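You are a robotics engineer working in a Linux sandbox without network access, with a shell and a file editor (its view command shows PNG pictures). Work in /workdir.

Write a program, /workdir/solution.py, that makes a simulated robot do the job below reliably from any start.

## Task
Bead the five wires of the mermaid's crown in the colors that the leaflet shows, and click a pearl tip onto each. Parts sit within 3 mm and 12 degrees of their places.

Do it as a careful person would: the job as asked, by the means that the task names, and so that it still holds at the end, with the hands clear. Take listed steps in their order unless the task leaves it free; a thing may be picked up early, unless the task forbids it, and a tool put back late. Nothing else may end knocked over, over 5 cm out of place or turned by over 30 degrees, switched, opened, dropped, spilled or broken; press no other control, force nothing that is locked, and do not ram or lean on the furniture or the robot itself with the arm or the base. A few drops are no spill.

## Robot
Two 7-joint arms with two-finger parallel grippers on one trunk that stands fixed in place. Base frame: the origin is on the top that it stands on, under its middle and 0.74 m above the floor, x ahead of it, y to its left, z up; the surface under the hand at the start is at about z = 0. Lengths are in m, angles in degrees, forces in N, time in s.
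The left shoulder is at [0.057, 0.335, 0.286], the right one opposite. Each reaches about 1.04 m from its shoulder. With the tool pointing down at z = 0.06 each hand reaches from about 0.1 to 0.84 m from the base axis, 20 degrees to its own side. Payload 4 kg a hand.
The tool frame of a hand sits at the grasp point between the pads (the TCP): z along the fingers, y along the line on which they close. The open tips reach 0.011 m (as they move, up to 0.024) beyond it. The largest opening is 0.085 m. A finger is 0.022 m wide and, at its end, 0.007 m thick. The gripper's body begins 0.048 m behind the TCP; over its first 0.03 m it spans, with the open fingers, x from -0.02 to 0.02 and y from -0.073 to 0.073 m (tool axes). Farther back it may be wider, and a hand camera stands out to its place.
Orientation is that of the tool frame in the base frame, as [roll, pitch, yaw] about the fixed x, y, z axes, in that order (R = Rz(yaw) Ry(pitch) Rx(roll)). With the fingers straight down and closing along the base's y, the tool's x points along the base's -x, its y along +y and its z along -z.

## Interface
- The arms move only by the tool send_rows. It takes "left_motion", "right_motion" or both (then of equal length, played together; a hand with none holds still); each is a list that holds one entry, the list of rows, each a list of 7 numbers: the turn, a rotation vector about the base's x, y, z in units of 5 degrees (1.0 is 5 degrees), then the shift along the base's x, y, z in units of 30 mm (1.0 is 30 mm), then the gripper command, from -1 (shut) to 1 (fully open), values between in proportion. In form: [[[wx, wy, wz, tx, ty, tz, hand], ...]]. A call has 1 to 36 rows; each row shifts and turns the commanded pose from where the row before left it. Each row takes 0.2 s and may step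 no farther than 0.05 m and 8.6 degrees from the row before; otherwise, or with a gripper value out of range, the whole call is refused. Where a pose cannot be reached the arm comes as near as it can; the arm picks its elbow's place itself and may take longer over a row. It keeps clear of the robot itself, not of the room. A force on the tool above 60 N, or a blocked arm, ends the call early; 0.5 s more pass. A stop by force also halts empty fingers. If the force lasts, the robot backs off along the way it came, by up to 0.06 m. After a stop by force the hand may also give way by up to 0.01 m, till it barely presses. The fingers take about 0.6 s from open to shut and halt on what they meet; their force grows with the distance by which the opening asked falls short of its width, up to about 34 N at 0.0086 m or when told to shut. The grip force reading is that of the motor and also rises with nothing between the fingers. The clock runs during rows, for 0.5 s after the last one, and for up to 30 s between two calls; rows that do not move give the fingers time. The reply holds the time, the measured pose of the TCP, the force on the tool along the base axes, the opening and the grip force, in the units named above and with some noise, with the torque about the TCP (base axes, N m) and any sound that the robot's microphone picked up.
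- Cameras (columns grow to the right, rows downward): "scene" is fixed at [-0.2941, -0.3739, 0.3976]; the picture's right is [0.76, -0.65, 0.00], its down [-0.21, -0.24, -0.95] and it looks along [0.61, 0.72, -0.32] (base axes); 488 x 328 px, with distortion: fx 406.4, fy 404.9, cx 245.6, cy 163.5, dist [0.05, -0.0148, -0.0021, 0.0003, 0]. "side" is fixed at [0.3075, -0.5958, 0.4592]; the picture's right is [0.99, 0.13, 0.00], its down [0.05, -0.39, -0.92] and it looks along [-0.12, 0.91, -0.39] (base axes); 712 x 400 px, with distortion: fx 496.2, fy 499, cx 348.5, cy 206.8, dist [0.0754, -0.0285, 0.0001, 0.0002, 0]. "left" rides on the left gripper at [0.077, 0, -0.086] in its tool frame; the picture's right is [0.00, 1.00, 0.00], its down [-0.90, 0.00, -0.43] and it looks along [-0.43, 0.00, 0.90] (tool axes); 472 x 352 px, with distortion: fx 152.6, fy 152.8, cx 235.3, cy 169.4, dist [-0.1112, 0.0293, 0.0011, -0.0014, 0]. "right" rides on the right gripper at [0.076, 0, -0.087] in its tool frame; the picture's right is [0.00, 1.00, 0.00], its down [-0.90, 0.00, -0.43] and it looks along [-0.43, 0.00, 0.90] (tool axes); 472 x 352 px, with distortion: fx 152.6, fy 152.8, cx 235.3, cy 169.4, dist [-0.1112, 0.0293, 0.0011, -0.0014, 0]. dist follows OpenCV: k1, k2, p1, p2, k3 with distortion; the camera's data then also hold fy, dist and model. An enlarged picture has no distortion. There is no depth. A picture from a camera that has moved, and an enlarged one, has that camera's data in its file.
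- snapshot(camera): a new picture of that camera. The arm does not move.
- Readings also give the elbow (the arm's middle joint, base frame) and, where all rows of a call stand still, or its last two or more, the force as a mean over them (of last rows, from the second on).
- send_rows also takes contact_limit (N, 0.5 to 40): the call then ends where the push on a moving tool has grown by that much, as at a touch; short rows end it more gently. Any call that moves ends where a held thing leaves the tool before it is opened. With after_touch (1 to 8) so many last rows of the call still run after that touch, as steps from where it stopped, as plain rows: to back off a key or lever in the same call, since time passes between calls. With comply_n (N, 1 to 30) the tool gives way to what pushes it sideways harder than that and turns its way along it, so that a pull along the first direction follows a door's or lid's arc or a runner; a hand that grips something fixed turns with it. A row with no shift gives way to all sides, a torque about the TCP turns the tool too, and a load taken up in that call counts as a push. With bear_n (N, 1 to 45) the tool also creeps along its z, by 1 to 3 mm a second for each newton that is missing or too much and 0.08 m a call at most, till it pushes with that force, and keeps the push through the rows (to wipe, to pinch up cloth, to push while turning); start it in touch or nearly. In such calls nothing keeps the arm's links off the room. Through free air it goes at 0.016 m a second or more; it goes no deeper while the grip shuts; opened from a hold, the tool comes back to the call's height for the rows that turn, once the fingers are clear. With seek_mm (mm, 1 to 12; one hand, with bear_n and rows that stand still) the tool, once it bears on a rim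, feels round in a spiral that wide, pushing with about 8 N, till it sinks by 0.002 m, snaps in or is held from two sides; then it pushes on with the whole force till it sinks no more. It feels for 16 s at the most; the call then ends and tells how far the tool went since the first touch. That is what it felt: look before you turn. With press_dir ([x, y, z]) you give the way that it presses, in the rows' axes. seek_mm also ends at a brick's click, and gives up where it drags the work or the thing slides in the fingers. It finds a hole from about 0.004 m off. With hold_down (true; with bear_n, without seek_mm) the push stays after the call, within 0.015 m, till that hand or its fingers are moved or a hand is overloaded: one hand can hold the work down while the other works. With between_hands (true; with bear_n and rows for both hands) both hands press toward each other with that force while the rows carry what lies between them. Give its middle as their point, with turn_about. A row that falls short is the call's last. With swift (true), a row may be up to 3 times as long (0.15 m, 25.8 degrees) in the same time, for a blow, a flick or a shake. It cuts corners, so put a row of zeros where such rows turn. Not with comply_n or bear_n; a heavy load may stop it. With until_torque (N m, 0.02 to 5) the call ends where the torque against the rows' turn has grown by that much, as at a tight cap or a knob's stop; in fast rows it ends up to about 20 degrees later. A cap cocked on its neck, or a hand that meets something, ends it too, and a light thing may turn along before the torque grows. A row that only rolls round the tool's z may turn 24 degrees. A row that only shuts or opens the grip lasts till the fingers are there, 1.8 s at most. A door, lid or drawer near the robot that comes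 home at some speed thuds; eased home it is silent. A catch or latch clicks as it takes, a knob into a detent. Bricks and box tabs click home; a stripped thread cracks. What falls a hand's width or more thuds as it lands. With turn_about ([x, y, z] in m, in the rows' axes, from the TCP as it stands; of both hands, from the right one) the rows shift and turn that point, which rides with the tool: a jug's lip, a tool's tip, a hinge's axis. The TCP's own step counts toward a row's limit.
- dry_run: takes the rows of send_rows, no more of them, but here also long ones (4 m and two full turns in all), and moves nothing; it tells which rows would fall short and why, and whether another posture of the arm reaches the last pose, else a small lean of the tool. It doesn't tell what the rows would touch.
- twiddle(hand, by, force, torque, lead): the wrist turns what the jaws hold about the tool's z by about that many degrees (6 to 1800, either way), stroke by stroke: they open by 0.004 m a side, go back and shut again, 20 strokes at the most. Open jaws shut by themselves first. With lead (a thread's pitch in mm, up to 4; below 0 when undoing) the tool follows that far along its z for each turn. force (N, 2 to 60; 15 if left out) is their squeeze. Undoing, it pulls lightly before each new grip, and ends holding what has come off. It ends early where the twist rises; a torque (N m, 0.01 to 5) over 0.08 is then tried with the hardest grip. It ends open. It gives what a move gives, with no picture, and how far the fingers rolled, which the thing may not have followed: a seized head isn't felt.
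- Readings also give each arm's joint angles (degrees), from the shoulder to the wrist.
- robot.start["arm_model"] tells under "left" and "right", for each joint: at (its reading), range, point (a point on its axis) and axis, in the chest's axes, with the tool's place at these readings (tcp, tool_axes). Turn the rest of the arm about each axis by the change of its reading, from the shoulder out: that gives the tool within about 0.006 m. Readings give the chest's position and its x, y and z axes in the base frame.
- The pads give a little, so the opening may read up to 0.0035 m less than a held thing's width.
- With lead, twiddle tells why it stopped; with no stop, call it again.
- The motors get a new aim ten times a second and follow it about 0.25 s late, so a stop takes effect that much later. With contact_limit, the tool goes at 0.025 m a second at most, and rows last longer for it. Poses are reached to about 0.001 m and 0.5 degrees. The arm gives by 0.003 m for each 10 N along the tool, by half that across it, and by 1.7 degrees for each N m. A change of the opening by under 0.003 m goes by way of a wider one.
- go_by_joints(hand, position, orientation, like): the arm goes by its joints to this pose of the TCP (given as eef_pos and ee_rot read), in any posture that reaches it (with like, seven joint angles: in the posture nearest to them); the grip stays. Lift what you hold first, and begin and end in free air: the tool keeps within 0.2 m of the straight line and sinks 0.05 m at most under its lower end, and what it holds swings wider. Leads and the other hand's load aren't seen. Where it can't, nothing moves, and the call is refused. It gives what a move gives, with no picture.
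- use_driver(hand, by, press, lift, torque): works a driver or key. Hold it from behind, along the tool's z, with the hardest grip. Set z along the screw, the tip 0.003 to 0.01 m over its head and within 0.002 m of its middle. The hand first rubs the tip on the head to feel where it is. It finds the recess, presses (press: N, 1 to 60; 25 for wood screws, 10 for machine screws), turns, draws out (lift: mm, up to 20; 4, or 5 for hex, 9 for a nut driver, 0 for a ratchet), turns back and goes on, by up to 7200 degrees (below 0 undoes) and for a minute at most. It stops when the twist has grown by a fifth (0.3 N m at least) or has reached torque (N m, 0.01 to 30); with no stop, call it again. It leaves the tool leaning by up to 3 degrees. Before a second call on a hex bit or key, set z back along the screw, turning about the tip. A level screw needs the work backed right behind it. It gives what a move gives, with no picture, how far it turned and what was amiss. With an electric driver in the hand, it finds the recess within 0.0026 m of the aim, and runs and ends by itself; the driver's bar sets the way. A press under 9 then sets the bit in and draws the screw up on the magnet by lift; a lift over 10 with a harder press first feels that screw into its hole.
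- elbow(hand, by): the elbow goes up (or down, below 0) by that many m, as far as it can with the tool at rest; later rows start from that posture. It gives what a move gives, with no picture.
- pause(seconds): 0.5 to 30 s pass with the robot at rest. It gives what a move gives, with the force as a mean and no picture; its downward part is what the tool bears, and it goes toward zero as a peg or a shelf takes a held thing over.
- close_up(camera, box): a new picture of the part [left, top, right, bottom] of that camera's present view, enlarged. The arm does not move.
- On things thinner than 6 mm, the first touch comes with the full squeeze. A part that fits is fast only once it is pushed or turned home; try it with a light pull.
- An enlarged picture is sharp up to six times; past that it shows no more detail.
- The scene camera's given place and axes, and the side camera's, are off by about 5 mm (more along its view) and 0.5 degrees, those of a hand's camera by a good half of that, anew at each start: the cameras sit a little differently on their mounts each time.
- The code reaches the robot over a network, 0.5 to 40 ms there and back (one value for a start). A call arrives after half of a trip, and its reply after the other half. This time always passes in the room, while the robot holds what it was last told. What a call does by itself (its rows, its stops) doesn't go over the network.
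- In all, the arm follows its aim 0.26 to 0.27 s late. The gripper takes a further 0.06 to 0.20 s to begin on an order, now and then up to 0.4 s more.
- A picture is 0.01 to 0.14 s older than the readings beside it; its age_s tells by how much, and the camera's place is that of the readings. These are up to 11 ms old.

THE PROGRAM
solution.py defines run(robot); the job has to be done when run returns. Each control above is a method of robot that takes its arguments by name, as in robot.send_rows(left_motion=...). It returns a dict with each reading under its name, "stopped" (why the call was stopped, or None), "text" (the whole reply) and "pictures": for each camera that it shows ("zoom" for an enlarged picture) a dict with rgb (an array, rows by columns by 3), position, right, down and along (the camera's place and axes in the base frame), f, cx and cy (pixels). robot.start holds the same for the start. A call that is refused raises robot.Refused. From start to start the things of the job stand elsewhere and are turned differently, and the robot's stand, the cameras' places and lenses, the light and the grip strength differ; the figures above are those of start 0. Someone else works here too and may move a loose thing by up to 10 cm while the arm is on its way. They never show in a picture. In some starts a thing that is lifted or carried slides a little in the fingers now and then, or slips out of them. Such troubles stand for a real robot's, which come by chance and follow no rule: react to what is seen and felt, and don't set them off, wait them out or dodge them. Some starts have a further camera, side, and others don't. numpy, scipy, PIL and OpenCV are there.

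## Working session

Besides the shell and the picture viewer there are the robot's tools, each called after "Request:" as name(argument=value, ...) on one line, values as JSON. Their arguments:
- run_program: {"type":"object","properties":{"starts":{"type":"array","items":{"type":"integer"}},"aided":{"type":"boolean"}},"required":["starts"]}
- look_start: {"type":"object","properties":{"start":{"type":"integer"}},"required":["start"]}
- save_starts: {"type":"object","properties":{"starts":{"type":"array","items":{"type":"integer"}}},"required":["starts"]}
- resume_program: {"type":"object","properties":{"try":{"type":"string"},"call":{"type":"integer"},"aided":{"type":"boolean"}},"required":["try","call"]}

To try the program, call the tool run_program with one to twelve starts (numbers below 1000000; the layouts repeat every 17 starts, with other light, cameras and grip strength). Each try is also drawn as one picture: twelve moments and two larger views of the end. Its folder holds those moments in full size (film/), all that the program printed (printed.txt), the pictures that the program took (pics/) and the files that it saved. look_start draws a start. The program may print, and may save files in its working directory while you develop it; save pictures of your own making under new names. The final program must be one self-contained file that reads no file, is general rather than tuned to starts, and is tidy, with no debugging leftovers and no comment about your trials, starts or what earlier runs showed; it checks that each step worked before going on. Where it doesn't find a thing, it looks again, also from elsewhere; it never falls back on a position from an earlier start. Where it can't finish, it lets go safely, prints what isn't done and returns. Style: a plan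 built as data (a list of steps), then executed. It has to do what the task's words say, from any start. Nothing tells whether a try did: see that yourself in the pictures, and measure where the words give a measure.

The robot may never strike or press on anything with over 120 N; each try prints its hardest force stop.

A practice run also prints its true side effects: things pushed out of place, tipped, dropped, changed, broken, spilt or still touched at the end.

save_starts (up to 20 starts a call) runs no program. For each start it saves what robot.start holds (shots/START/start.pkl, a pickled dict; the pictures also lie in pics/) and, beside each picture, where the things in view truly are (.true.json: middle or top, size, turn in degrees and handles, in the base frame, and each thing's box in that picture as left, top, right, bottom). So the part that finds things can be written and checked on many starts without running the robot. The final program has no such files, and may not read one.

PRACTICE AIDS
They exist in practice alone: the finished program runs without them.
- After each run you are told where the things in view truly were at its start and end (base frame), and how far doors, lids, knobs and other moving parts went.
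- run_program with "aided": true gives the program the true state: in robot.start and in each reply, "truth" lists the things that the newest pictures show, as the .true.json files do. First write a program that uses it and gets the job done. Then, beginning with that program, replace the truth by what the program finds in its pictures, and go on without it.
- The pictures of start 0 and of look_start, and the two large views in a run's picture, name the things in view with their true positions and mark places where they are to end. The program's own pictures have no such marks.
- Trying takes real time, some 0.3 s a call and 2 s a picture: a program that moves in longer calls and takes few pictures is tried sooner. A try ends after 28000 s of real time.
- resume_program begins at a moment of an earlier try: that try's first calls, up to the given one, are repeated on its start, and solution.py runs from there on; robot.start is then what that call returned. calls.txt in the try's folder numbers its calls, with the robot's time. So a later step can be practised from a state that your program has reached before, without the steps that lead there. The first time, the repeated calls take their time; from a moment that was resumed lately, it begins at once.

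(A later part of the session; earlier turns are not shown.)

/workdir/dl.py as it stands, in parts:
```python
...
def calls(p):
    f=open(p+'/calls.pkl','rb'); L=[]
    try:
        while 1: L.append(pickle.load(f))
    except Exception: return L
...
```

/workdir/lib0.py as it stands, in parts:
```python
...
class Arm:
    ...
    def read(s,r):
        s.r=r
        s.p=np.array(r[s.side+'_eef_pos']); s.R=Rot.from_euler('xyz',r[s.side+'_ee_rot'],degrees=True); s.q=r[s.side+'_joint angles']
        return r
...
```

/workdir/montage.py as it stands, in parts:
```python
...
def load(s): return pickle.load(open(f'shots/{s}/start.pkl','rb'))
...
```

Request:
run_program(starts=[224,225,226,227,228,229,230,231,232,233,234,235])

```text
start 224: the program ran to its end; ended at 710 s after 499 calls; force stops 0; side effects: none; picture: runs/030_start224/film.png
truly, at the start (base frame, m): purple bead middle [0.123, 0.03, 0.007], turned -140.0 degrees; teal bead middle [0.237, 0.302, 0.008], turned -67.0 degrees; yellow bead middle [0.216, 0.222, 0.005], turned -155.0 degrees; purple bead middle [0.49, -0.12, 0.007], turned 135.0 degrees; yellow bead middle [0.296, 0.403, 0.007], turned -136.0 degrees; teal bead middle [0.187, 0.127, 0.008], turned 87.0 degrees; yellow bead middle [0.186, 0.048, 0.005], turned -95.0 degrees; pink bead middle [0.429, -0.13, 0.006], turned -37.0 degrees; teal bead middle [0.27, 0.358, 0.008], turned -23.0 degrees; yellow bead middle [0.306, 0.24, 0.005], turned -37.0 degrees; purple bead middle [0.436, 0.354, 0.012], turned 89.0 degrees; purple bead middle [0.481, 0.522, 0.007], turned -125.0 degrees; pearl tip middle [0.417, 0.444, 0.014], turned 128.0 degrees; pearl tip middle [0.326, 0.314, 0.014], turned 81.0 degrees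; pearl tip middle [0.554, 0.432, 0.009], turned 36.0 degrees; pearl tip middle [0.143, -0.002, 0.009], turned -130.0 degrees
truly, at the end (base frame, m): purple bead middle [0.359, 0.233, 0.047], turned -97.0 degrees; teal bead middle [0.328, 0.221, 0.048], turned -108.0 degrees; yellow bead middle [0.311, 0.192, 0.045], turned -157.0 degrees; purple bead middle [0.341, 0.136, 0.047], turned 164.0 degrees; yellow bead middle [0.311, 0.192, 0.071], turned 172.0 degrees; teal bead middle [0.317, 0.159, 0.048], turned 81.0 degrees; yellow bead middle [0.317, 0.158, 0.061], turned -94.0 degrees; pink bead middle [0.312, 0.192, 0.082], turned -8.0 degrees; teal bead middle [0.311, 0.192, 0.058], turned -25.0 degrees; yellow bead middle [0.328, 0.22, 0.061], turned -85.0 degrees; purple bead middle [0.329, 0.221, 0.073], turned 87.0 degrees; purple bead middle [0.317, 0.158, 0.073], turned 174.0 degrees; pearl tip middle [0.359, 0.233, 0.063], turned 97.0 degrees; pearl tip middle [0.328, 0.22, 0.088], turned 81.0 degrees; pearl tip middle [0.312, 0.191, 0.096], turned 50.0 degrees; pearl tip middle [0.34, 0.136, 0.063], turned -131.0 degrees
The crown is finished.

start 225: the program ran to its end; ended at 782 s after 528 calls; force stops 0; side effects: none; picture: runs/030_start225/film.png
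truly, at the start (base frame, m): purple bead middle [0.2, -0.155, 0.007], turned -53.0 degrees; teal bead middle [0.458, 0.249, 0.008], turned -137.0 degrees; yellow bead middle [0.37, -0.38, 0.005], turned -69.0 degrees; purple bead middle [0.035, -0.199, 0.007], turned 28.0 degrees; yellow bead middle [0.136, 0.073, 0.005], turned -65.0 degrees; teal bead middle [0.253, 0.014, 0.008], turned 95.0 degrees; yellow bead middle [0.182, -0.071, 0.005], turned 40.0 degrees; pink bead middle [0.178, -0.006, 0.006], turned 28.0 degrees; teal bead middle [0.151, -0.109, 0.008], turned 154.0 degrees; yellow bead middle [0.097, -0.114, 0.005], turned 129.0 degrees; purple bead middle [0.45, 0.175, 0.012], turned 134.0 degrees; purple bead middle [0.242, 0.211, 0.007], turned -146.0 degrees; pearl tip middle [0.49, 0.223, 0.009], turned -94.0 degrees; pearl tip middle [0.211, 0.263, 0.009], turned 46.0 degrees; pearl tip middle [0.334, 0.229, 0.009], turned 28.0 degrees; pearl tip middle [0.137, -0.156, 0.009], turned 90.0 degrees
truly, at the end (base frame, m): teal bead middle [0.283, -0.092, 0.048], turned 175.0 degrees; yellow bead middle [0.283, -0.092, 0.061], turned -44.0 degrees; purple bead middle [0.322, -0.018, 0.047], turned 18.0 degrees; yellow bead middle [0.277, -0.06, 0.071], turned -114.0 degrees; teal bead middle [0.277, -0.06, 0.058], turned 78.0 degrees; yellow bead middle [0.293, -0.032, 0.061], turned 37.0 degrees; pink bead middle [0.277, -0.06, 0.082], turned 22.0 degrees; teal bead middle [0.293, -0.031, 0.048], turned 137.0 degrees; yellow bead middle [0.277, -0.06, 0.045], turned 111.0 degrees; purple bead middle [0.283, -0.092, 0.073], turned 97.0 degrees; purple bead middle [0.307, -0.116, 0.047], turned -165.0 degrees; pearl tip middle [0.293,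 -0.031, 0.088], turned -123.0 degrees; pearl tip middle [0.277, -0.06, 0.096], turned 48.0 degrees; pearl tip middle [0.323, -0.018, 0.063], turned 43.0 degrees; pearl tip middle [0.283, -0.093, 0.088], turned 92.0 degrees; pearl tip middle [0.308, -0.115, 0.063], turned -115.0 degrees
Mishap in 'mount a purple bead on wire 5': the purple bead has been moved.
The crown is finished.

start 226: the program ran to its end; ended at 716 s after 500 calls; force stops 0; side effects: none; picture: runs/030_start226/film.png
truly, at the start (base frame, m): purple bead middle [0.361, -0.287, 0.012], turned 173.0 degrees; teal bead middle [0.38, 0.055, 0.013], turned -84.0 degrees; yellow bead middle [0.131, -0.2, 0.005], turned 103.0 degrees; purple bead middle [0.112, -0.133, 0.007], turned -21.0 degrees; yellow bead middle [0.176, 0.176, 0.005], turned 95.0 degrees; teal bead middle [0.336, 0.266, 0.008], turned 23.0 degrees; yellow bead middle [0.162, -0.053, 0.005], turned 154.0 degrees; pink bead middle [0.243, 0.017, 0.006], turned 52.0 degrees; teal bead middle [0.174, 0.025, 0.008], turned -150.0 degrees; yellow bead middle [0.312, -0.381, 0.005], turned 84.0 degrees; purple bead middle [0.236, 0.22, 0.007], turned 48.0 degrees; purple bead middle [0.209, 0.041, 0.007], turned 98.0 degrees; pearl tip middle [0.34, 0.163, 0.014], turned 52.0 degrees; pearl tip middle [0.447, 0.178, 0.014], turned -106.0 degrees; pearl tip middle [0.166, 0.093, 0.009], turned -29.0 degrees; pearl tip middle [0.206, -0.13, 0.009], turned -77.0 degrees
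truly, at the end (base frame, m): purple bead middle [0.296, -0.028, 0.073], turned -164.0 degrees; teal bead middle [0.278, -0.056, 0.058], turned -89.0 degrees; yellow bead middle [0.277, -0.056, 0.045], turned 8.0 degrees; purple bead middle [0.327, -0.018, 0.047], turned -41.0 degrees; yellow bead middle [0.295, -0.028, 0.061], turned 89.0 degrees; teal bead middle [0.281, -0.089, 0.048], turned -12.0 degrees; yellow bead middle [0.281, -0.089, 0.061], turned 150.0 degrees; pink bead middle [0.278, -0.056, 0.082], turned 35.0 degrees; teal bead middle [0.296, -0.028, 0.048], turned -155.0 degrees; yellow bead middle [0.278, -0.056, 0.071], turned 124.0 degrees; purple bead middle [0.303, -0.114, 0.047], turned 31.0 degrees; purple bead middle [0.28, -0.089, 0.073], turned 95.0 degrees; pearl tip middle [0.326, -0.017, 0.063], turned 50.0 degrees; pearl tip middle [0.295, -0.028, 0.088], turned -108.0 degrees; pearl tip middle [0.277, -0.056, 0.096], turned -29.0 degrees; pearl tip middle [0.303, -0.114, 0.063], turned -78.0 degrees
The crown is finished.

start 227: the program ran to its end; ended at 758 s after 505 calls; force stops 0; side effects: none; picture: runs/030_start227/film.png
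truly, at the start (base frame, m): purple bead middle [0.158, -0.057, 0.007], turned -90.0 degrees; teal bead middle [0.414, 0.397, 0.013], turned -117.0 degrees; yellow bead middle [0.23, 0.202, 0.005], turned 52.0 degrees; purple bead middle [0.14, 0.105, 0.007], turned -104.0 degrees; yellow bead middle [0.106, 0.499, 0.005], turned 68.0 degrees; teal bead middle [0.469, 0.415, 0.013], turned 125.0 degrees; yellow bead middle [0.191, 0.162, 0.005], turned -16.0 degrees; pink bead middle [0.161, 0.317, 0.006], turned -3.0 degrees; teal bead middle [0.385, -0.107, 0.008], turned -85.0 degrees; yellow bead middle [0.114, -0.032, 0.005], turned -141.0 degrees; purple bead middle [0.212, 0.318, 0.007], turned 92.0 degrees; purple bead middle [0.243, 0.289, 0.007], turned 53.0 degrees; pearl tip middle [0.1, 0.201, 0.009], turned 95.0 degrees; pearl tip middle [0.207, 0.511, 0.009], turned 153.0 degrees; pearl tip middle [0.424, 0.554, 0.009], turned 78.0 degrees; pearl tip middle [0.381, -0.06, 0.014], turned -77.0 degrees
truly, at the end (base frame, m): purple bead middle [0.325, 0.268, 0.047], turned -110.0 degrees; teal bead middle [0.276, 0.227, 0.058], turned -118.0 degrees; yellow bead middle [0.281, 0.194, 0.061], turned 83.0 degrees; purple bead middle [0.294, 0.256, 0.073], turned -105.0 degrees; yellow bead middle [0.276, 0.228, 0.071], turned 51.0 degrees; teal bead middle [0.281, 0.194, 0.048], turned 62.0 degrees; yellow bead middle [0.294, 0.256, 0.061], turned -17.0 degrees; pink bead middle [0.277, 0.227, 0.082], turned 12.0 degrees; teal bead middle [0.293, 0.256, 0.048], turned -88.0 degrees; yellow bead middle [0.276, 0.227, 0.045], turned -113.0 degrees; purple bead middle [0.304, 0.171, 0.047], turned 136.0 degrees; purple bead middle [0.281, 0.194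, 0.073], turned 38.0 degrees; pearl tip middle [0.294, 0.256, 0.089], turned 171.0 degrees; pearl tip middle [0.304, 0.171, 0.063], turned 78.0 degrees; pearl tip middle [0.28, 0.195, 0.088], turned -42.0 degrees; pearl tip middle [0.325, 0.268, 0.063], turned -78.0 degrees
The crown is finished.

start 228: the program ran to its end; ended at 945 s after 614 calls; force stops 0; side effects: none; picture: runs/030_start228/film.png
truly, at the start (base frame, m): purple bead middle [0.253, -0.358, 0.007], turned 146.0 degrees; teal bead middle [0.215, 0.053, 0.008], turned 149.0 degrees; yellow bead middle [0.188, 0.005, 0.005], turned 48.0 degrees; purple bead middle [0.148, -0.015, 0.007], turned 84.0 degrees; yellow bead middle [0.524, 0.214, 0.005], turned 128.0 degrees; teal bead middle [0.305, 0.035, 0.008], turned 162.0 degrees; yellow bead middle [0.178, -0.048, 0.005], turned -20.0 degrees; pink bead middle [0.137, -0.348, 0.006], turned 155.0 degrees; teal bead middle [0.13, -0.06, 0.008], turned -4.0 degrees; yellow bead middle [0.319, -0.299, 0.01], turned -164.0 degrees; purple bead middle [0.129, 0.16, 0.007], turned 179.0 degrees; purple bead middle [0.122, -0.14, 0.007], turned 95.0 degrees; pearl tip middle [0.102, 0.044, 0.009], turned 126.0 degrees; pearl tip middle [0.242, 0.017, 0.009], turned -30.0 degrees; pearl tip middle [0.362, 0.034, 0.007], turned 173.0 degrees; pearl tip middle [0.443, -0.326, 0.009], turned 143.0 degrees
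truly, at the end (base frame, m): purple bead middle [0.291, -0.033, 0.073], turned 163.0 degrees; teal bead middle [0.291, -0.034, 0.048], turned 122.0 degrees; yellow bead middle [0.276, -0.063, 0.045], turned 36.0 degrees; purple bead middle [0.284, -0.095, 0.073], turned 78.0 degrees; yellow bead middle [0.277, -0.063, 0.071], turned 40.0 degrees; teal bead middle [0.277, -0.063, 0.058], turned 40.0 degrees; yellow bead middle [0.291, -0.033, 0.061], turned -17.0 degrees; pink bead middle [0.276, -0.062, 0.082], turned 96.0 degrees; teal bead middle [0.283, -0.096, 0.048], turned -2.0 degrees; yellow bead middle [0.284, -0.095, 0.061], turned -102.0 degrees; purple bead middle [0.309, -0.117, 0.047], turned -133.0 degrees; purple bead middle [0.321, -0.017, 0.047], turned 158.0 degrees; pearl tip middle [0.277, -0.063, 0.096], turned 128.0 degrees; pearl tip middle [0.291, -0.033, 0.088], turned -42.0 degrees; pearl tip middle [0.284, -0.095, 0.088], turned -154.0 degrees; pearl tip middle [0.309, -0.116, 0.063], turned 67.0 degrees
The crown is finished.

start 229: the program ran to its end; ended at 800 s after 520 calls; force stops 0; side effects: none; picture: runs/030_start229/film.png
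truly, at the start (base frame, m): purple bead middle [0.099, -0.071, 0.007], turned -25.0 degrees; teal bead middle [0.19, 0.353, 0.008], turned -170.0 degrees; yellow bead middle [0.133, 0.254, 0.005], turned -38.0 degrees; purple bead middle [0.269, 0.123, 0.007], turned 55.0 degrees; yellow bead middle [0.182, 0.294, 0.005], turned 42.0 degrees; teal bead middle [0.145, 0.51, 0.008], turned -21.0 degrees; yellow bead middle [0.435, -0.063, 0.005], turned 130.0 degrees; pink bead middle [0.212, 0.037, 0.011], turned 138.0 degrees; teal bead middle [0.135, 0.149, 0.008], turned 35.0 degrees; yellow bead middle [0.218, 0.267, 0.005], turned -84.0 degrees; purple bead middle [0.429, 0.456, 0.012], turned 30.0 degrees; purple bead middle [0.526, 0.47, 0.007], turned 45.0 degrees; pearl tip middle [0.218, 0.322, 0.009], turned -150.0 degrees; pearl tip middle [0.145, 0.446, 0.009], turned 167.0 degrees; pearl tip middle [0.199, 0.166, 0.009], turned -65.0 degrees; pearl tip middle [0.052, 0.158, 0.009], turned -147.0 degrees
truly, at the end (base frame, m): purple bead middle [0.326, 0.267, 0.047], turned 48.0 degrees; teal bead middle [0.296, 0.256, 0.048], turned -98.0 degrees; yellow bead middle [0.281, 0.195, 0.061], turned -37.0 degrees; purple bead middle [0.304, 0.171, 0.047], turned 99.0 degrees; yellow bead middle [0.296, 0.256, 0.061], turned 56.0 degrees; teal bead middle [0.278, 0.228, 0.058], turned -52.0 degrees; yellow bead middle [0.278, 0.229, 0.045], turned 128.0 degrees; pink bead middle [0.277, 0.228, 0.082], turned 42.0 degrees; teal bead middle [0.281, 0.195, 0.048], turned 34.0 degrees; yellow bead middle [0.278, 0.228, 0.071], turned -70.0 degrees; purple bead middle [0.281, 0.195, 0.073], turned -47.0 degrees; purple bead middle [0.295, 0.256,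 0.073], turned 28.0 degrees; pearl tip middle [0.278, 0.228, 0.096], turned -151.0 degrees; pearl tip middle [0.304, 0.171, 0.063], turned -178.0 degrees; pearl tip middle [0.281, 0.195, 0.089], turned -35.0 degrees; pearl tip middle [0.327, 0.267, 0.063], turned 122.0 degrees
The crown is finished.

start 230: the program ran to its end; ended at 819 s after 537 calls; force stops 0; side effects: none; picture: runs/030_start230/film.png
truly, at the start (base frame, m): purple bead middle [0.373, -0.05, 0.012], turned 178.0 degrees; teal bead middle [0.163, 0.23, 0.008], turned -161.0 degrees; yellow bead middle [0.222, 0.275, 0.005], turned 28.0 degrees; purple bead middle [0.138, -0.073, 0.007], turned -29.0 degrees; yellow bead middle [0.221, 0.49, 0.005], turned 95.0 degrees; teal bead middle [0.152, 0.173, 0.008], turned 42.0 degrees; yellow bead middle [0.272, -0.048, 0.008], turned -61.0 degrees; pink bead middle [0.419, -0.029, 0.007], turned -102.0 degrees; teal bead middle [0.262, 0.126, 0.008], turned -176.0 degrees; yellow bead middle [0.204, 0.016, 0.008], turned 11.0 degrees; purple bead middle [0.55, 0.494, 0.007], turned 90.0 degrees; purple bead middle [0.378, 0.303, 0.007], turned -63.0 degrees; pearl tip middle [0.269, 0.554, 0.009], turned 172.0 degrees; pearl tip middle [0.146, 0.496, 0.009], turned 147.0 degrees; pearl tip middle [0.113, 0.402, 0.009], turned 145.0 degrees; pearl tip middle [0.112, 0.113, 0.009], turned -128.0 degrees
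truly, at the end (base frame, m): purple bead middle [0.3, 0.173, 0.047], turned -141.0 degrees; teal bead middle [0.277, 0.231, 0.058], turned -125.0 degrees; yellow bead middle [0.277, 0.231, 0.045], turned 3.0 degrees; purple bead middle [0.328, 0.268, 0.047], turned -39.0 degrees; yellow bead middle [0.296, 0.259, 0.061], turned 85.0 degrees; teal bead middle [0.279, 0.198, 0.048], turned 31.0 degrees; yellow bead middle [0.279, 0.198, 0.061], turned -66.0 degrees; pink bead middle [0.277, 0.23, 0.082], turned 110.0 degrees; teal bead middle [0.296, 0.258, 0.048], turned 163.0 degrees; yellow bead middle [0.277, 0.23, 0.071], turned 66.0 degrees; purple bead middle [0.279, 0.198, 0.073], turned 3.0 degrees; purple bead middle [0.296, 0.258, 0.073], turned -79.0 degrees; pearl tip middle [0.279, 0.198, 0.089], turned 165.0 degrees; pearl tip middle [0.296, 0.258, 0.089], turned 99.0 degrees; pearl tip middle [0.328, 0.268, 0.063], turned 112.0 degrees; pearl tip middle [0.301, 0.173, 0.063], turned -97.0 degrees
The crown is finished.

start 231: the program ran to its end; ended at 752 s after 513 calls; force stops 0; side effects: none; picture: runs/030_start231/film.png
truly, at the start (base frame, m): purple bead middle [0.378, -0.026, 0.012], turned -107.0 degrees; teal bead middle [0.357, 0.425, 0.013], turned -36.0 degrees; yellow bead middle [0.187, 0.171, 0.005], turned -172.0 degrees; purple bead middle [0.116, -0.075, 0.007], turned 85.0 degrees; yellow bead middle [0.444, 0.547, 0.005], turned 9.0 degrees; teal bead middle [0.446, 0.445, 0.013], turned -82.0 degrees; yellow bead middle [0.299, 0.012, 0.01], turned -173.0 degrees; pink bead middle [0.211, 0.322, 0.006], turned 78.0 degrees; teal bead middle [0.405, 0.335, 0.013], turned 32.0 degrees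; yellow bead middle [0.19, -0.065, 0.005], turned -58.0 degrees; purple bead middle [0.198, 0.394, 0.007], turned 30.0 degrees; purple bead middle [0.516, 0.52, 0.007], turned -131.0 degrees; pearl tip middle [0.342, 0.518, 0.009], turned 63.0 degrees; pearl tip middle [0.242, 0.291, 0.009], turned -85.0 degrees; pearl tip middle [0.387, 0.389, 0.014], turned -53.0 degrees; pearl tip middle [0.395, -0.097, 0.009], turned 143.0 degrees
truly, at the end (base frame, m): purple bead middle [0.282, 0.191, 0.073], turned -104.0 degrees; teal bead middle [0.282, 0.191, 0.048], turned -142.0 degrees; yellow bead middle [0.293, 0.253, 0.061], turned -173.0 degrees; purple bead middle [0.323, 0.267, 0.047], turned 39.0 degrees; yellow bead middle [0.277, 0.224, 0.071], turned 22.0 degrees; teal bead middle [0.277, 0.224, 0.058], turned -67.0 degrees; yellow bead middle [0.282, 0.191, 0.061], turned -173.0 degrees; pink bead middle [0.277, 0.223, 0.082], turned 76.0 degrees; teal bead middle [0.293, 0.253, 0.048], turned 18.0 degrees; yellow bead middle [0.277, 0.224, 0.045], turned -57.0 degrees; purple bead middle [0.307, 0.168, 0.047], turned 42.0 degrees; purple bead middle [0.293, 0.252, 0.073], turned -145.0 degrees; pearl tip middle [0.282, 0.191, 0.088], turned -40.0 degrees; pearl tip middle [0.293, 0.253, 0.089], turned -100.0 degrees; pearl tip middle [0.323, 0.266, 0.063], turned -53.0 degrees; pearl tip middle [0.277, 0.224, 0.096], turned 160.0 degrees
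The crown is finished.

start 232: the program ran to its end; ended at 725 s after 499 calls; force stops 0; side effects: none; picture: runs/030_start232/film.png
truly, at the start (base frame, m): purple bead middle [0.288, 0.05, 0.012], turned 135.0 degrees; teal bead middle [0.426, 0.564, 0.008], turned 149.0 degrees; yellow bead middle [0.07, 0.077, 0.005], turned 46.0 degrees; purple bead middle [0.179, -0.069, 0.007], turned -94.0 degrees; yellow bead middle [0.301, 0.573, 0.005], turned -76.0 degrees; teal bead middle [0.29, 0.378, 0.013], turned -61.0 degrees; yellow bead middle [0.127, 0.156, 0.005], turned -13.0 degrees; pink bead middle [0.219, 0.165, 0.006], turned 117.0 degrees; teal bead middle [0.48, -0.085, 0.008], turned -75.0 degrees; yellow bead middle [0.215, 0.264, 0.005], turned -77.0 degrees; purple bead middle [0.201, 0.468, 0.007], turned -89.0 degrees; purple bead middle [0.242, 0.293, 0.007], turned -120.0 degrees; pearl tip middle [0.191, 0.295, 0.009], turned 43.0 degrees; pearl tip middle [0.388, 0.424, 0.014], turned -108.0 degrees; pearl tip middle [0.44, 0.403, 0.014], turned -43.0 degrees; pearl tip middle [0.361, 0.038, 0.014], turned -32.0 degrees
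truly, at the end (base frame, m): purple bead middle [0.306, 0.17, 0.047], turned -174.0 degrees; teal bead middle [0.277, 0.224, 0.058], turned 165.0 degrees; yellow bead middle [0.278, 0.226, 0.045], turned 45.0 degrees; purple bead middle [0.324, 0.267, 0.047], turned -109.0 degrees; yellow bead middle [0.277, 0.224, 0.071], turned -83.0 degrees; teal bead middle [0.283, 0.192, 0.048], turned -63.0 degrees; yellow bead middle [0.294, 0.254, 0.061], turned -14.0 degrees; pink bead middle [0.277, 0.225, 0.082], turned 95.0 degrees; teal bead middle [0.294, 0.255, 0.048], turned -108.0 degrees; yellow bead middle [0.283, 0.192, 0.061], turned -78.0 degrees; purple bead middle [0.283, 0.192, 0.073], turned -104.0 degrees; purple bead middle [0.293, 0.253, 0.073], turned -119.0 degrees; pearl tip middle [0.283, 0.192, 0.089], turned 102.0 degrees; pearl tip middle [0.294, 0.254, 0.088], turned -123.0 degrees; pearl tip middle [0.277, 0.225, 0.096], turned -58.0 degrees; pearl tip middle [0.324, 0.267, 0.063], turned -32.0 degrees
The crown is finished.

start 233: the program ran to its end; ended at 747 s after 507 calls; force stops 0; side effects: none; picture: runs/030_start233/film.png
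truly, at the start (base frame, m): purple bead middle [0.381, -0.053, 0.012], turned 48.0 degrees; teal bead middle [0.431, 0.43, 0.013], turned 3.0 degrees; yellow bead middle [0.128, 0.118, 0.005], turned -109.0 degrees; purple bead middle [0.419, -0.079, 0.007], turned 45.0 degrees; yellow bead middle [0.28, 0.279, 0.005], turned -10.0 degrees; teal bead middle [0.276, 0.368, 0.013], turned 67.0 degrees; yellow bead middle [0.223, 0.039, 0.01], turned 18.0 degrees; pink bead middle [0.198, 0.174, 0.006], turned -79.0 degrees; teal bead middle [0.158, 0.228, 0.008], turned 33.0 degrees; yellow bead middle [0.411, -0.041, 0.007], turned 48.0 degrees; purple bead middle [0.257, 0.544, 0.007], turned 2.0 degrees; purple bead middle [0.212, 0.263, 0.007], turned -1.0 degrees; pearl tip middle [0.295, 0.459, 0.014], turned 71.0 degrees; pearl tip middle [0.431, 0.362, 0.014], turned -99.0 degrees; pearl tip middle [0.459, 0.555, 0.009], turned 65.0 degrees; pearl tip middle [0.196, 0.305, 0.009], turned 134.0 degrees
truly, at the end (base frame, m): purple bead middle [0.323, 0.265, 0.047], turned 47.0 degrees; teal bead middle [0.276, 0.224, 0.058], turned 16.0 degrees; yellow bead middle [0.292, 0.252, 0.061], turned -110.0 degrees; purple bead middle [0.306, 0.169, 0.047], turned 87.0 degrees; yellow bead middle [0.281, 0.192, 0.061], turned -45.0 degrees; teal bead middle [0.281, 0.191, 0.048], turned 80.0 degrees; yellow bead middle [0.277, 0.223, 0.045], turned 18.0 degrees; pink bead middle [0.276, 0.224, 0.082], turned -77.0 degrees; teal bead middle [0.293, 0.252, 0.048], turned 78.0 degrees; yellow bead middle [0.276, 0.224, 0.071], turned 134.0 degrees; purple bead middle [0.281, 0.191, 0.073], turned -93.0 degrees; purple bead middle [0.292, 0.252, 0.073], turned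 -5.0 degrees; pearl tip middle [0.323, 0.266, 0.063], turned 68.0 degrees; pearl tip middle [0.292, 0.253, 0.088], turned -131.0 degrees; pearl tip middle [0.306, 0.168, 0.063], turned 6.0 degrees; pearl tip middle [0.276, 0.224, 0.096], turned 147.0 degrees
The crown is finished.

start 234: the program ran to its end; ended at 790 s after 527 calls; force stops 0; side effects: none; picture: runs/030_start234/film.png
truly, at the start (base frame, m): purple bead middle [0.167, -0.375, 0.007], turned 73.0 degrees; teal bead middle [0.315, 0.256, 0.008], turned 44.0 degrees; yellow bead middle [0.174, -0.296, 0.005], turned 150.0 degrees; purple bead middle [0.358, -0.296, 0.007], turned -89.0 degrees; yellow bead middle [0.514, 0.211, 0.005], turned -132.0 degrees; teal bead middle [0.204, 0.031, 0.008], turned -2.0 degrees; yellow bead middle [0.176, 0.061, 0.005], turned -81.0 degrees; pink bead middle [0.239, 0.057, 0.006], turned 100.0 degrees; teal bead middle [0.304, -0.273, 0.013], turned 169.0 degrees; yellow bead middle [0.316, -0.35, 0.005], turned -42.0 degrees; purple bead middle [0.176, -0.001, 0.007], turned -176.0 degrees; purple bead middle [0.194, 0.271, 0.007], turned -26.0 degrees; pearl tip middle [0.546, 0.197, 0.009], turned 127.0 degrees; pearl tip middle [0.141, -0.016, 0.009], turned -145.0 degrees; pearl tip middle [0.332, 0.082, 0.014], turned 95.0 degrees; pearl tip middle [0.462, -0.358, 0.009], turned 134.0 degrees
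truly, at the end (base frame, m): purple bead middle [0.323, -0.017, 0.047], turned 106.0 degrees; teal bead middle [0.283, -0.094, 0.048], turned -4.0 degrees; yellow bead middle [0.293, -0.032, 0.061], turned 89.0 degrees; purple bead middle [0.283, -0.094, 0.073], turned -87.0 degrees; yellow bead middle [0.278, -0.06, 0.071], turned 142.0 degrees; teal bead middle [0.293, -0.032, 0.048], turned -48.0 degrees; yellow bead middle [0.278, -0.061, 0.045], turned -94.0 degrees; pink bead middle [0.278, -0.061, 0.082], turned 113.0 degrees; teal bead middle [0.278, -0.061, 0.058], turned 143.0 degrees; yellow bead middle [0.283, -0.094, 0.061], turned -42.0 degrees; purple bead middle [0.293, -0.031, 0.073], turned 137.0 degrees; purple bead middle [0.309, -0.116, 0.047], turned -57.0 degrees; pearl tip middle [0.283, -0.094, 0.089], turned 56.0 degrees; pearl tip middle [0.277, -0.061, 0.097], turned -176.0 degrees; pearl tip middle [0.323, -0.018, 0.063], turned 141.0 degrees; pearl tip middle [0.308, -0.116, 0.063], turned 44.0 degrees
The crown is finished.

start 235: the program ran to its end; ended at 1077 s after 662 calls; force stops 0; side effects: none; picture: runs/030_start235/film.png
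truly, at the start (base frame, m): purple bead middle [0.163, -0.332, 0.007], turned -104.0 degrees; teal bead middle [0.316, 0.159, 0.013], turned -79.0 degrees; yellow bead middle [0.174, -0.11, 0.005], turned 166.0 degrees; purple bead middle [0.275, -0.252, 0.012], turned 107.0 degrees; yellow bead middle [0.219, 0.009, 0.005], turned 106.0 degrees; teal bead middle [0.34, 0.286, 0.008], turned -161.0 degrees; yellow bead middle [0.097, -0.138, 0.005], turned -89.0 degrees; pink bead middle [0.125, -0.013, 0.006], turned -141.0 degrees; teal bead middle [0.26, -0.324, 0.013], turned -13.0 degrees; yellow bead middle [0.159, -0.18, 0.005], turned 56.0 degrees; purple bead middle [0.528, 0.166, 0.007], turned -141.0 degrees; purple bead middle [0.45, 0.218, 0.007], turned 168.0 degrees; pearl tip middle [0.221, 0.245, 0.009], turned 75.0 degrees; pearl tip middle [0.152, 0.178, 0.009], turned -87.0 degrees; pearl tip middle [0.157, 0.012, 0.009], turned 127.0 degrees; pearl tip middle [0.28, 0.037, 0.009], turned -41.0 degrees
truly, at the end (base frame, m): purple bead middle [0.316, -0.018, 0.047], turned -130.0 degrees; teal bead middle [0.288, -0.035, 0.048], turned -148.0 degrees; yellow bead middle [0.287, -0.035, 0.061], turned 169.0 degrees; purple bead middle [0.284, -0.098, 0.073], turned 112.0 degrees; yellow bead middle [0.275, -0.065, 0.045], turned 82.0 degrees; teal bead middle [0.285, -0.098, 0.048], turned 153.0 degrees; yellow bead middle [0.284, -0.098, 0.061], turned -89.0 degrees; pink bead middle [0.275, -0.066, 0.082], turned -156.0 degrees; teal bead middle [0.275, -0.066, 0.058], turned 65.0 degrees; yellow bead middle [0.275, -0.066, 0.071], turned 55.0 degrees; purple bead middle [0.312, -0.117, 0.047], turned -161.0 degrees; purple bead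 middle [0.287, -0.034, 0.073], turned -168.0 degrees; pearl tip middle [0.311, -0.117, 0.063], turned -1.0 degrees; pearl tip middle [0.287, -0.035, 0.089], turned -90.0 degrees; pearl tip middle [0.284, -0.097, 0.089], turned 146.0 degrees; pearl tip middle [0.275, -0.065, 0.097], turned -39.0 degrees
Mishap in 'mount a teal bead on wire 3': the teal bead has slipped from the fingertips.
Mishap in 'mount a purple bead on wire 2': the purple bead has slipped from the fingertips.
The crown is finished.
```

```bash
cd /workdir && ls runs/030_start224 runs/030_start224/film; ls runs/030_start224/pics | tail -5; python -c "
from PIL import Image
print(Image.open('runs/030_start224/film.png').size)"
```

```text
runs/030_start224:
calls.txt
film
film.png
pics
printed.txt
solution.py

runs/030_start224/film:
00_0s.png
01_24s.png
02_65s.png
03_88s.png
04_114s.png
05_166s.png
06_210s.png
07_297s.png
08_372s.png
09_464s.png
10_643s.png
11_710s.png
534_zoom.png
537_zoom.json
537_zoom.png
538_zoom.json
538_zoom.png
(1280, 1000)
```

View /workdir/runs/030_start235/film.png

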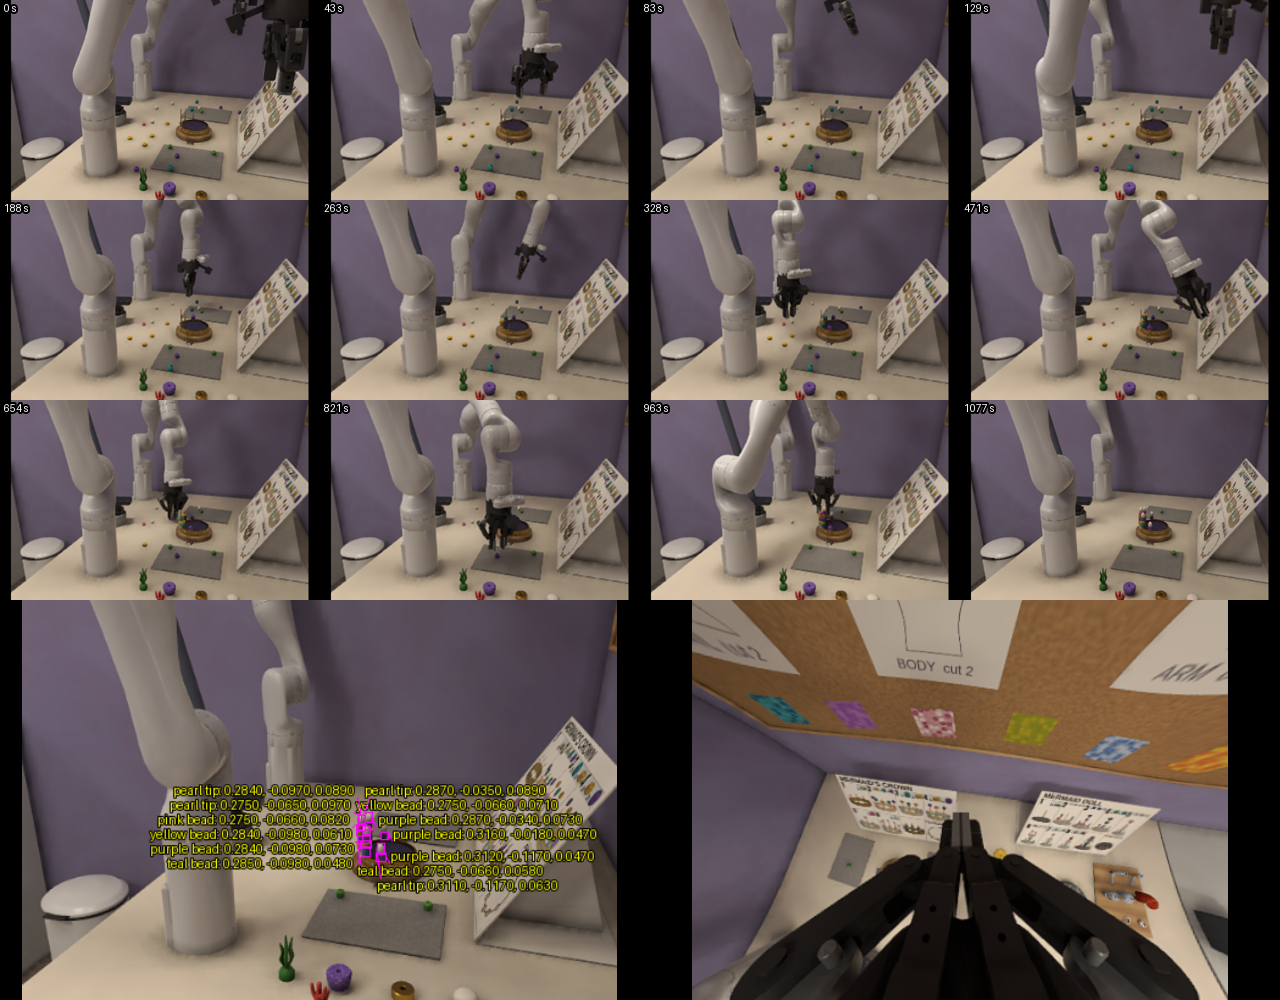

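```bash
cd /workdir && python - <<'E'
from PIL import Image
import glob,json,os
for s in (224,235):
    d=f'runs/030_start{s}'
    f=sorted(glob.glob(d+'/film/*.png'))[-1]; print(f,Image.open(f).size)
    print([os.path.basename(p) for p in sorted(glob.glob(d+'/pics/*.png'))[-6:]])
    print(open(d+'/calls.txt').read().splitlines()[-22:][::3])
print(json.load(open(sorted(glob.glob(d+'/pics/*.json'))[-1])))
E
```

```text
runs/030_start224/film/11_710s.png (640, 400)
['523_zoom.png', '527_zoom.png', '530_zoom.png', '534_zoom.png', '537_zoom.png', '538_zoom.png']
['478 677.3 s close_up', '481 680.5 s close_up', '484 686.8 s send_rows', '487 690.1 s send_rows', '490 692.3 s send_rows', '493 698.8 s send_rows', '496 704.4 s send_rows', '499 710.1 s send_rows']
runs/030_start235/film/11_1077s.png (640, 400)
['689_zoom.png', '692_zoom.png', '695_zoom.png', '699_zoom.png', '702_zoom.png', '703_zoom.png']
['641 1039.8 s close_up', '644 1046.1 s send_rows', '647 1052.0 s send_rows', '650 1054.1 s send_rows', '653 1060.7 s send_rows', '656 1068.6 s send_rows', '659 1073.9 s go_by_joints', '662 1077.2 s send_rows']
{'position': [0.3763, -0.1343, 0.1974], 'right': [-0.258, -0.9661, 0.0017], 'down': [-0.8924, 0.239, 0.3829], 'along': [-0.3703, 0.0973, -0.9238], 'f': 436.1, 'cx': 231.4, 'cy': 135.2, 'age_s': 0.049}
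```

```bash
cd /workdir && python - <<'E'
from PIL import Image, ImageDraw
import glob, numpy as np
W=Image.new('RGB',(1600,1200))
for i,s in enumerate(range(224,236)):
    d=f'runs/030_start{s}'
    im=Image.open(sorted(glob.glob(d+'/film/*.png'))[-1]).convert('RGB')
    a=np.asarray(im).astype(float)
    # pink bead as the anchor
    r,g,b=a[...,0],a[...,1],a[...,2]
    import cv2
    hsv=cv2.cvtColor(np.asarray(im),cv2.COLOR_RGB2HSV)
    teal=(abs(hsv[...,0].astype(int)-95)<12)&(hsv[...,1]>100)
    yel=(abs(hsv[...,0].astype(int)-22)<6)&(hsv[...,1]>150)
    k=cv2.blur(teal.astype(np.float32),(25,25))*cv2.blur(yel.astype(np.float32),(25,25))
    k[:,480:]=0
    y,x=np.unravel_index(k.argmax(),k.shape)
    c=im.crop((x-35,y-42,x+45,y+38)).resize((400,400),Image.LANCZOS)
    ImageDraw.Draw(c).text((4,4),str(s),fill=(255,255,0))
    W.paste(c,(400*(i%4),400*(i//4)))
W.save('v/end030.png')
W=Image.new('RGB',(4*400,3*300))
for i,s in enumerate(range(224,236)):
    d=f'runs/030_start{s}'
    im=Image.open(sorted(glob.glob(d+'/pics/*.png'))[-1]).convert('RGB').resize((400,300))
    ImageDraw.Draw(im).text((4,4),str(s),fill=(255,255,0))
    W.paste(im,(400*(i%4),300*(i//4)))
W.save('v/last030.png')
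E
```

```text
(no output)
```

View /workdir/v/end030.png

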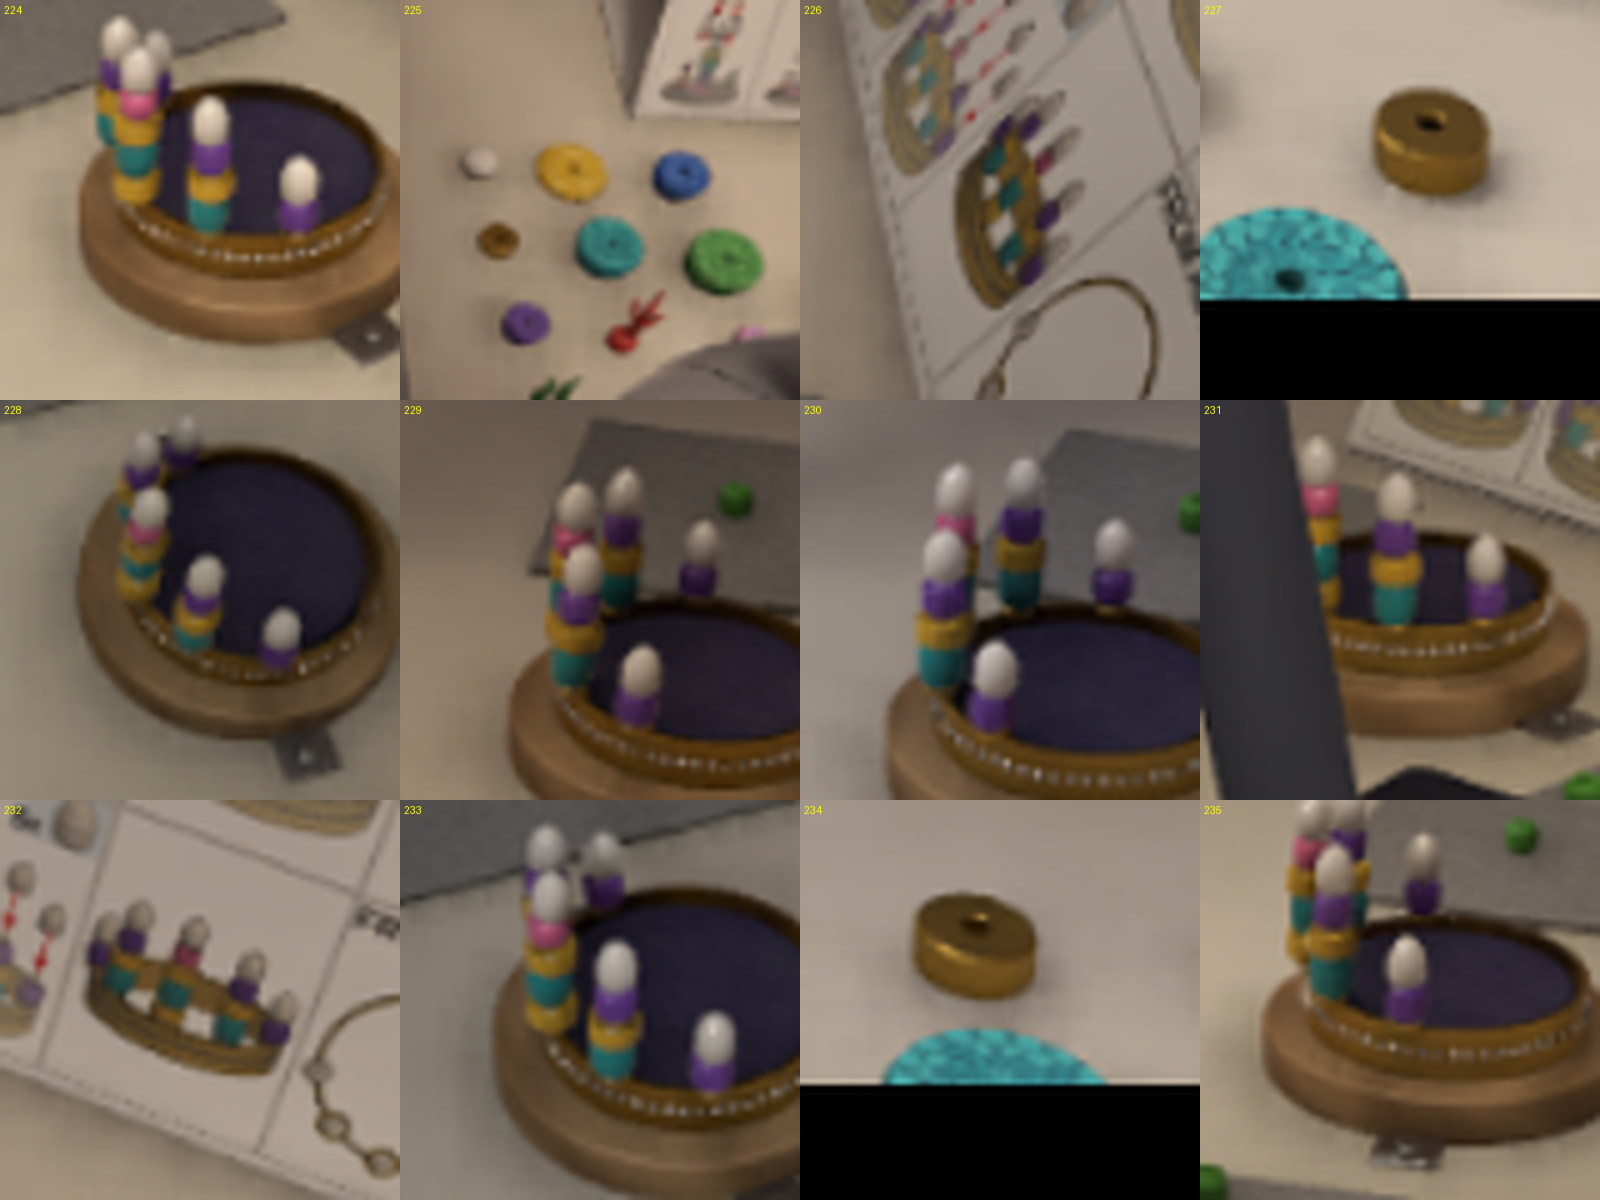

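View /workdir/v/last030.png

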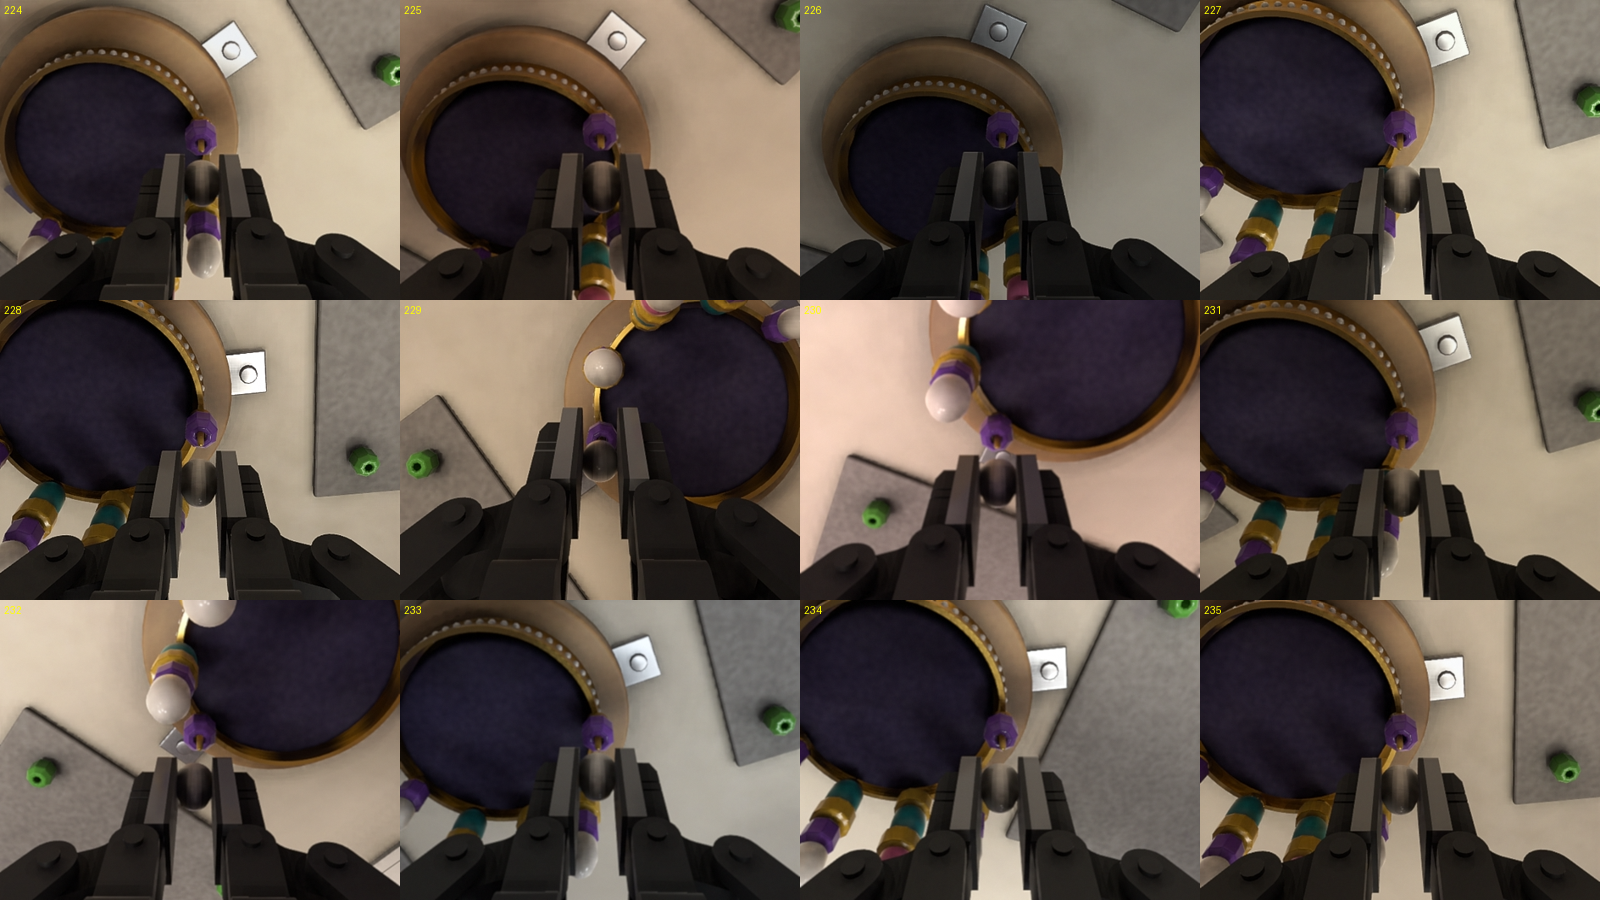

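```bash
cd /workdir && python - <<'E'
from PIL import Image, ImageDraw
import glob
W=Image.new('RGB',(1920,800))
for i,s in enumerate((225,226,227,232,234,231)):
    im=Image.open(sorted(glob.glob(f'runs/030_start{s}/film/*.png'))[-1]).convert('RGB')
    ImageDraw.Draw(im).text((4,4),str(s),fill=(255,255,0))
    W.paste(im,(640*(i%3),400*(i//3)))
W.save('v/end030b.png')
E
```

```text
(no output)
```

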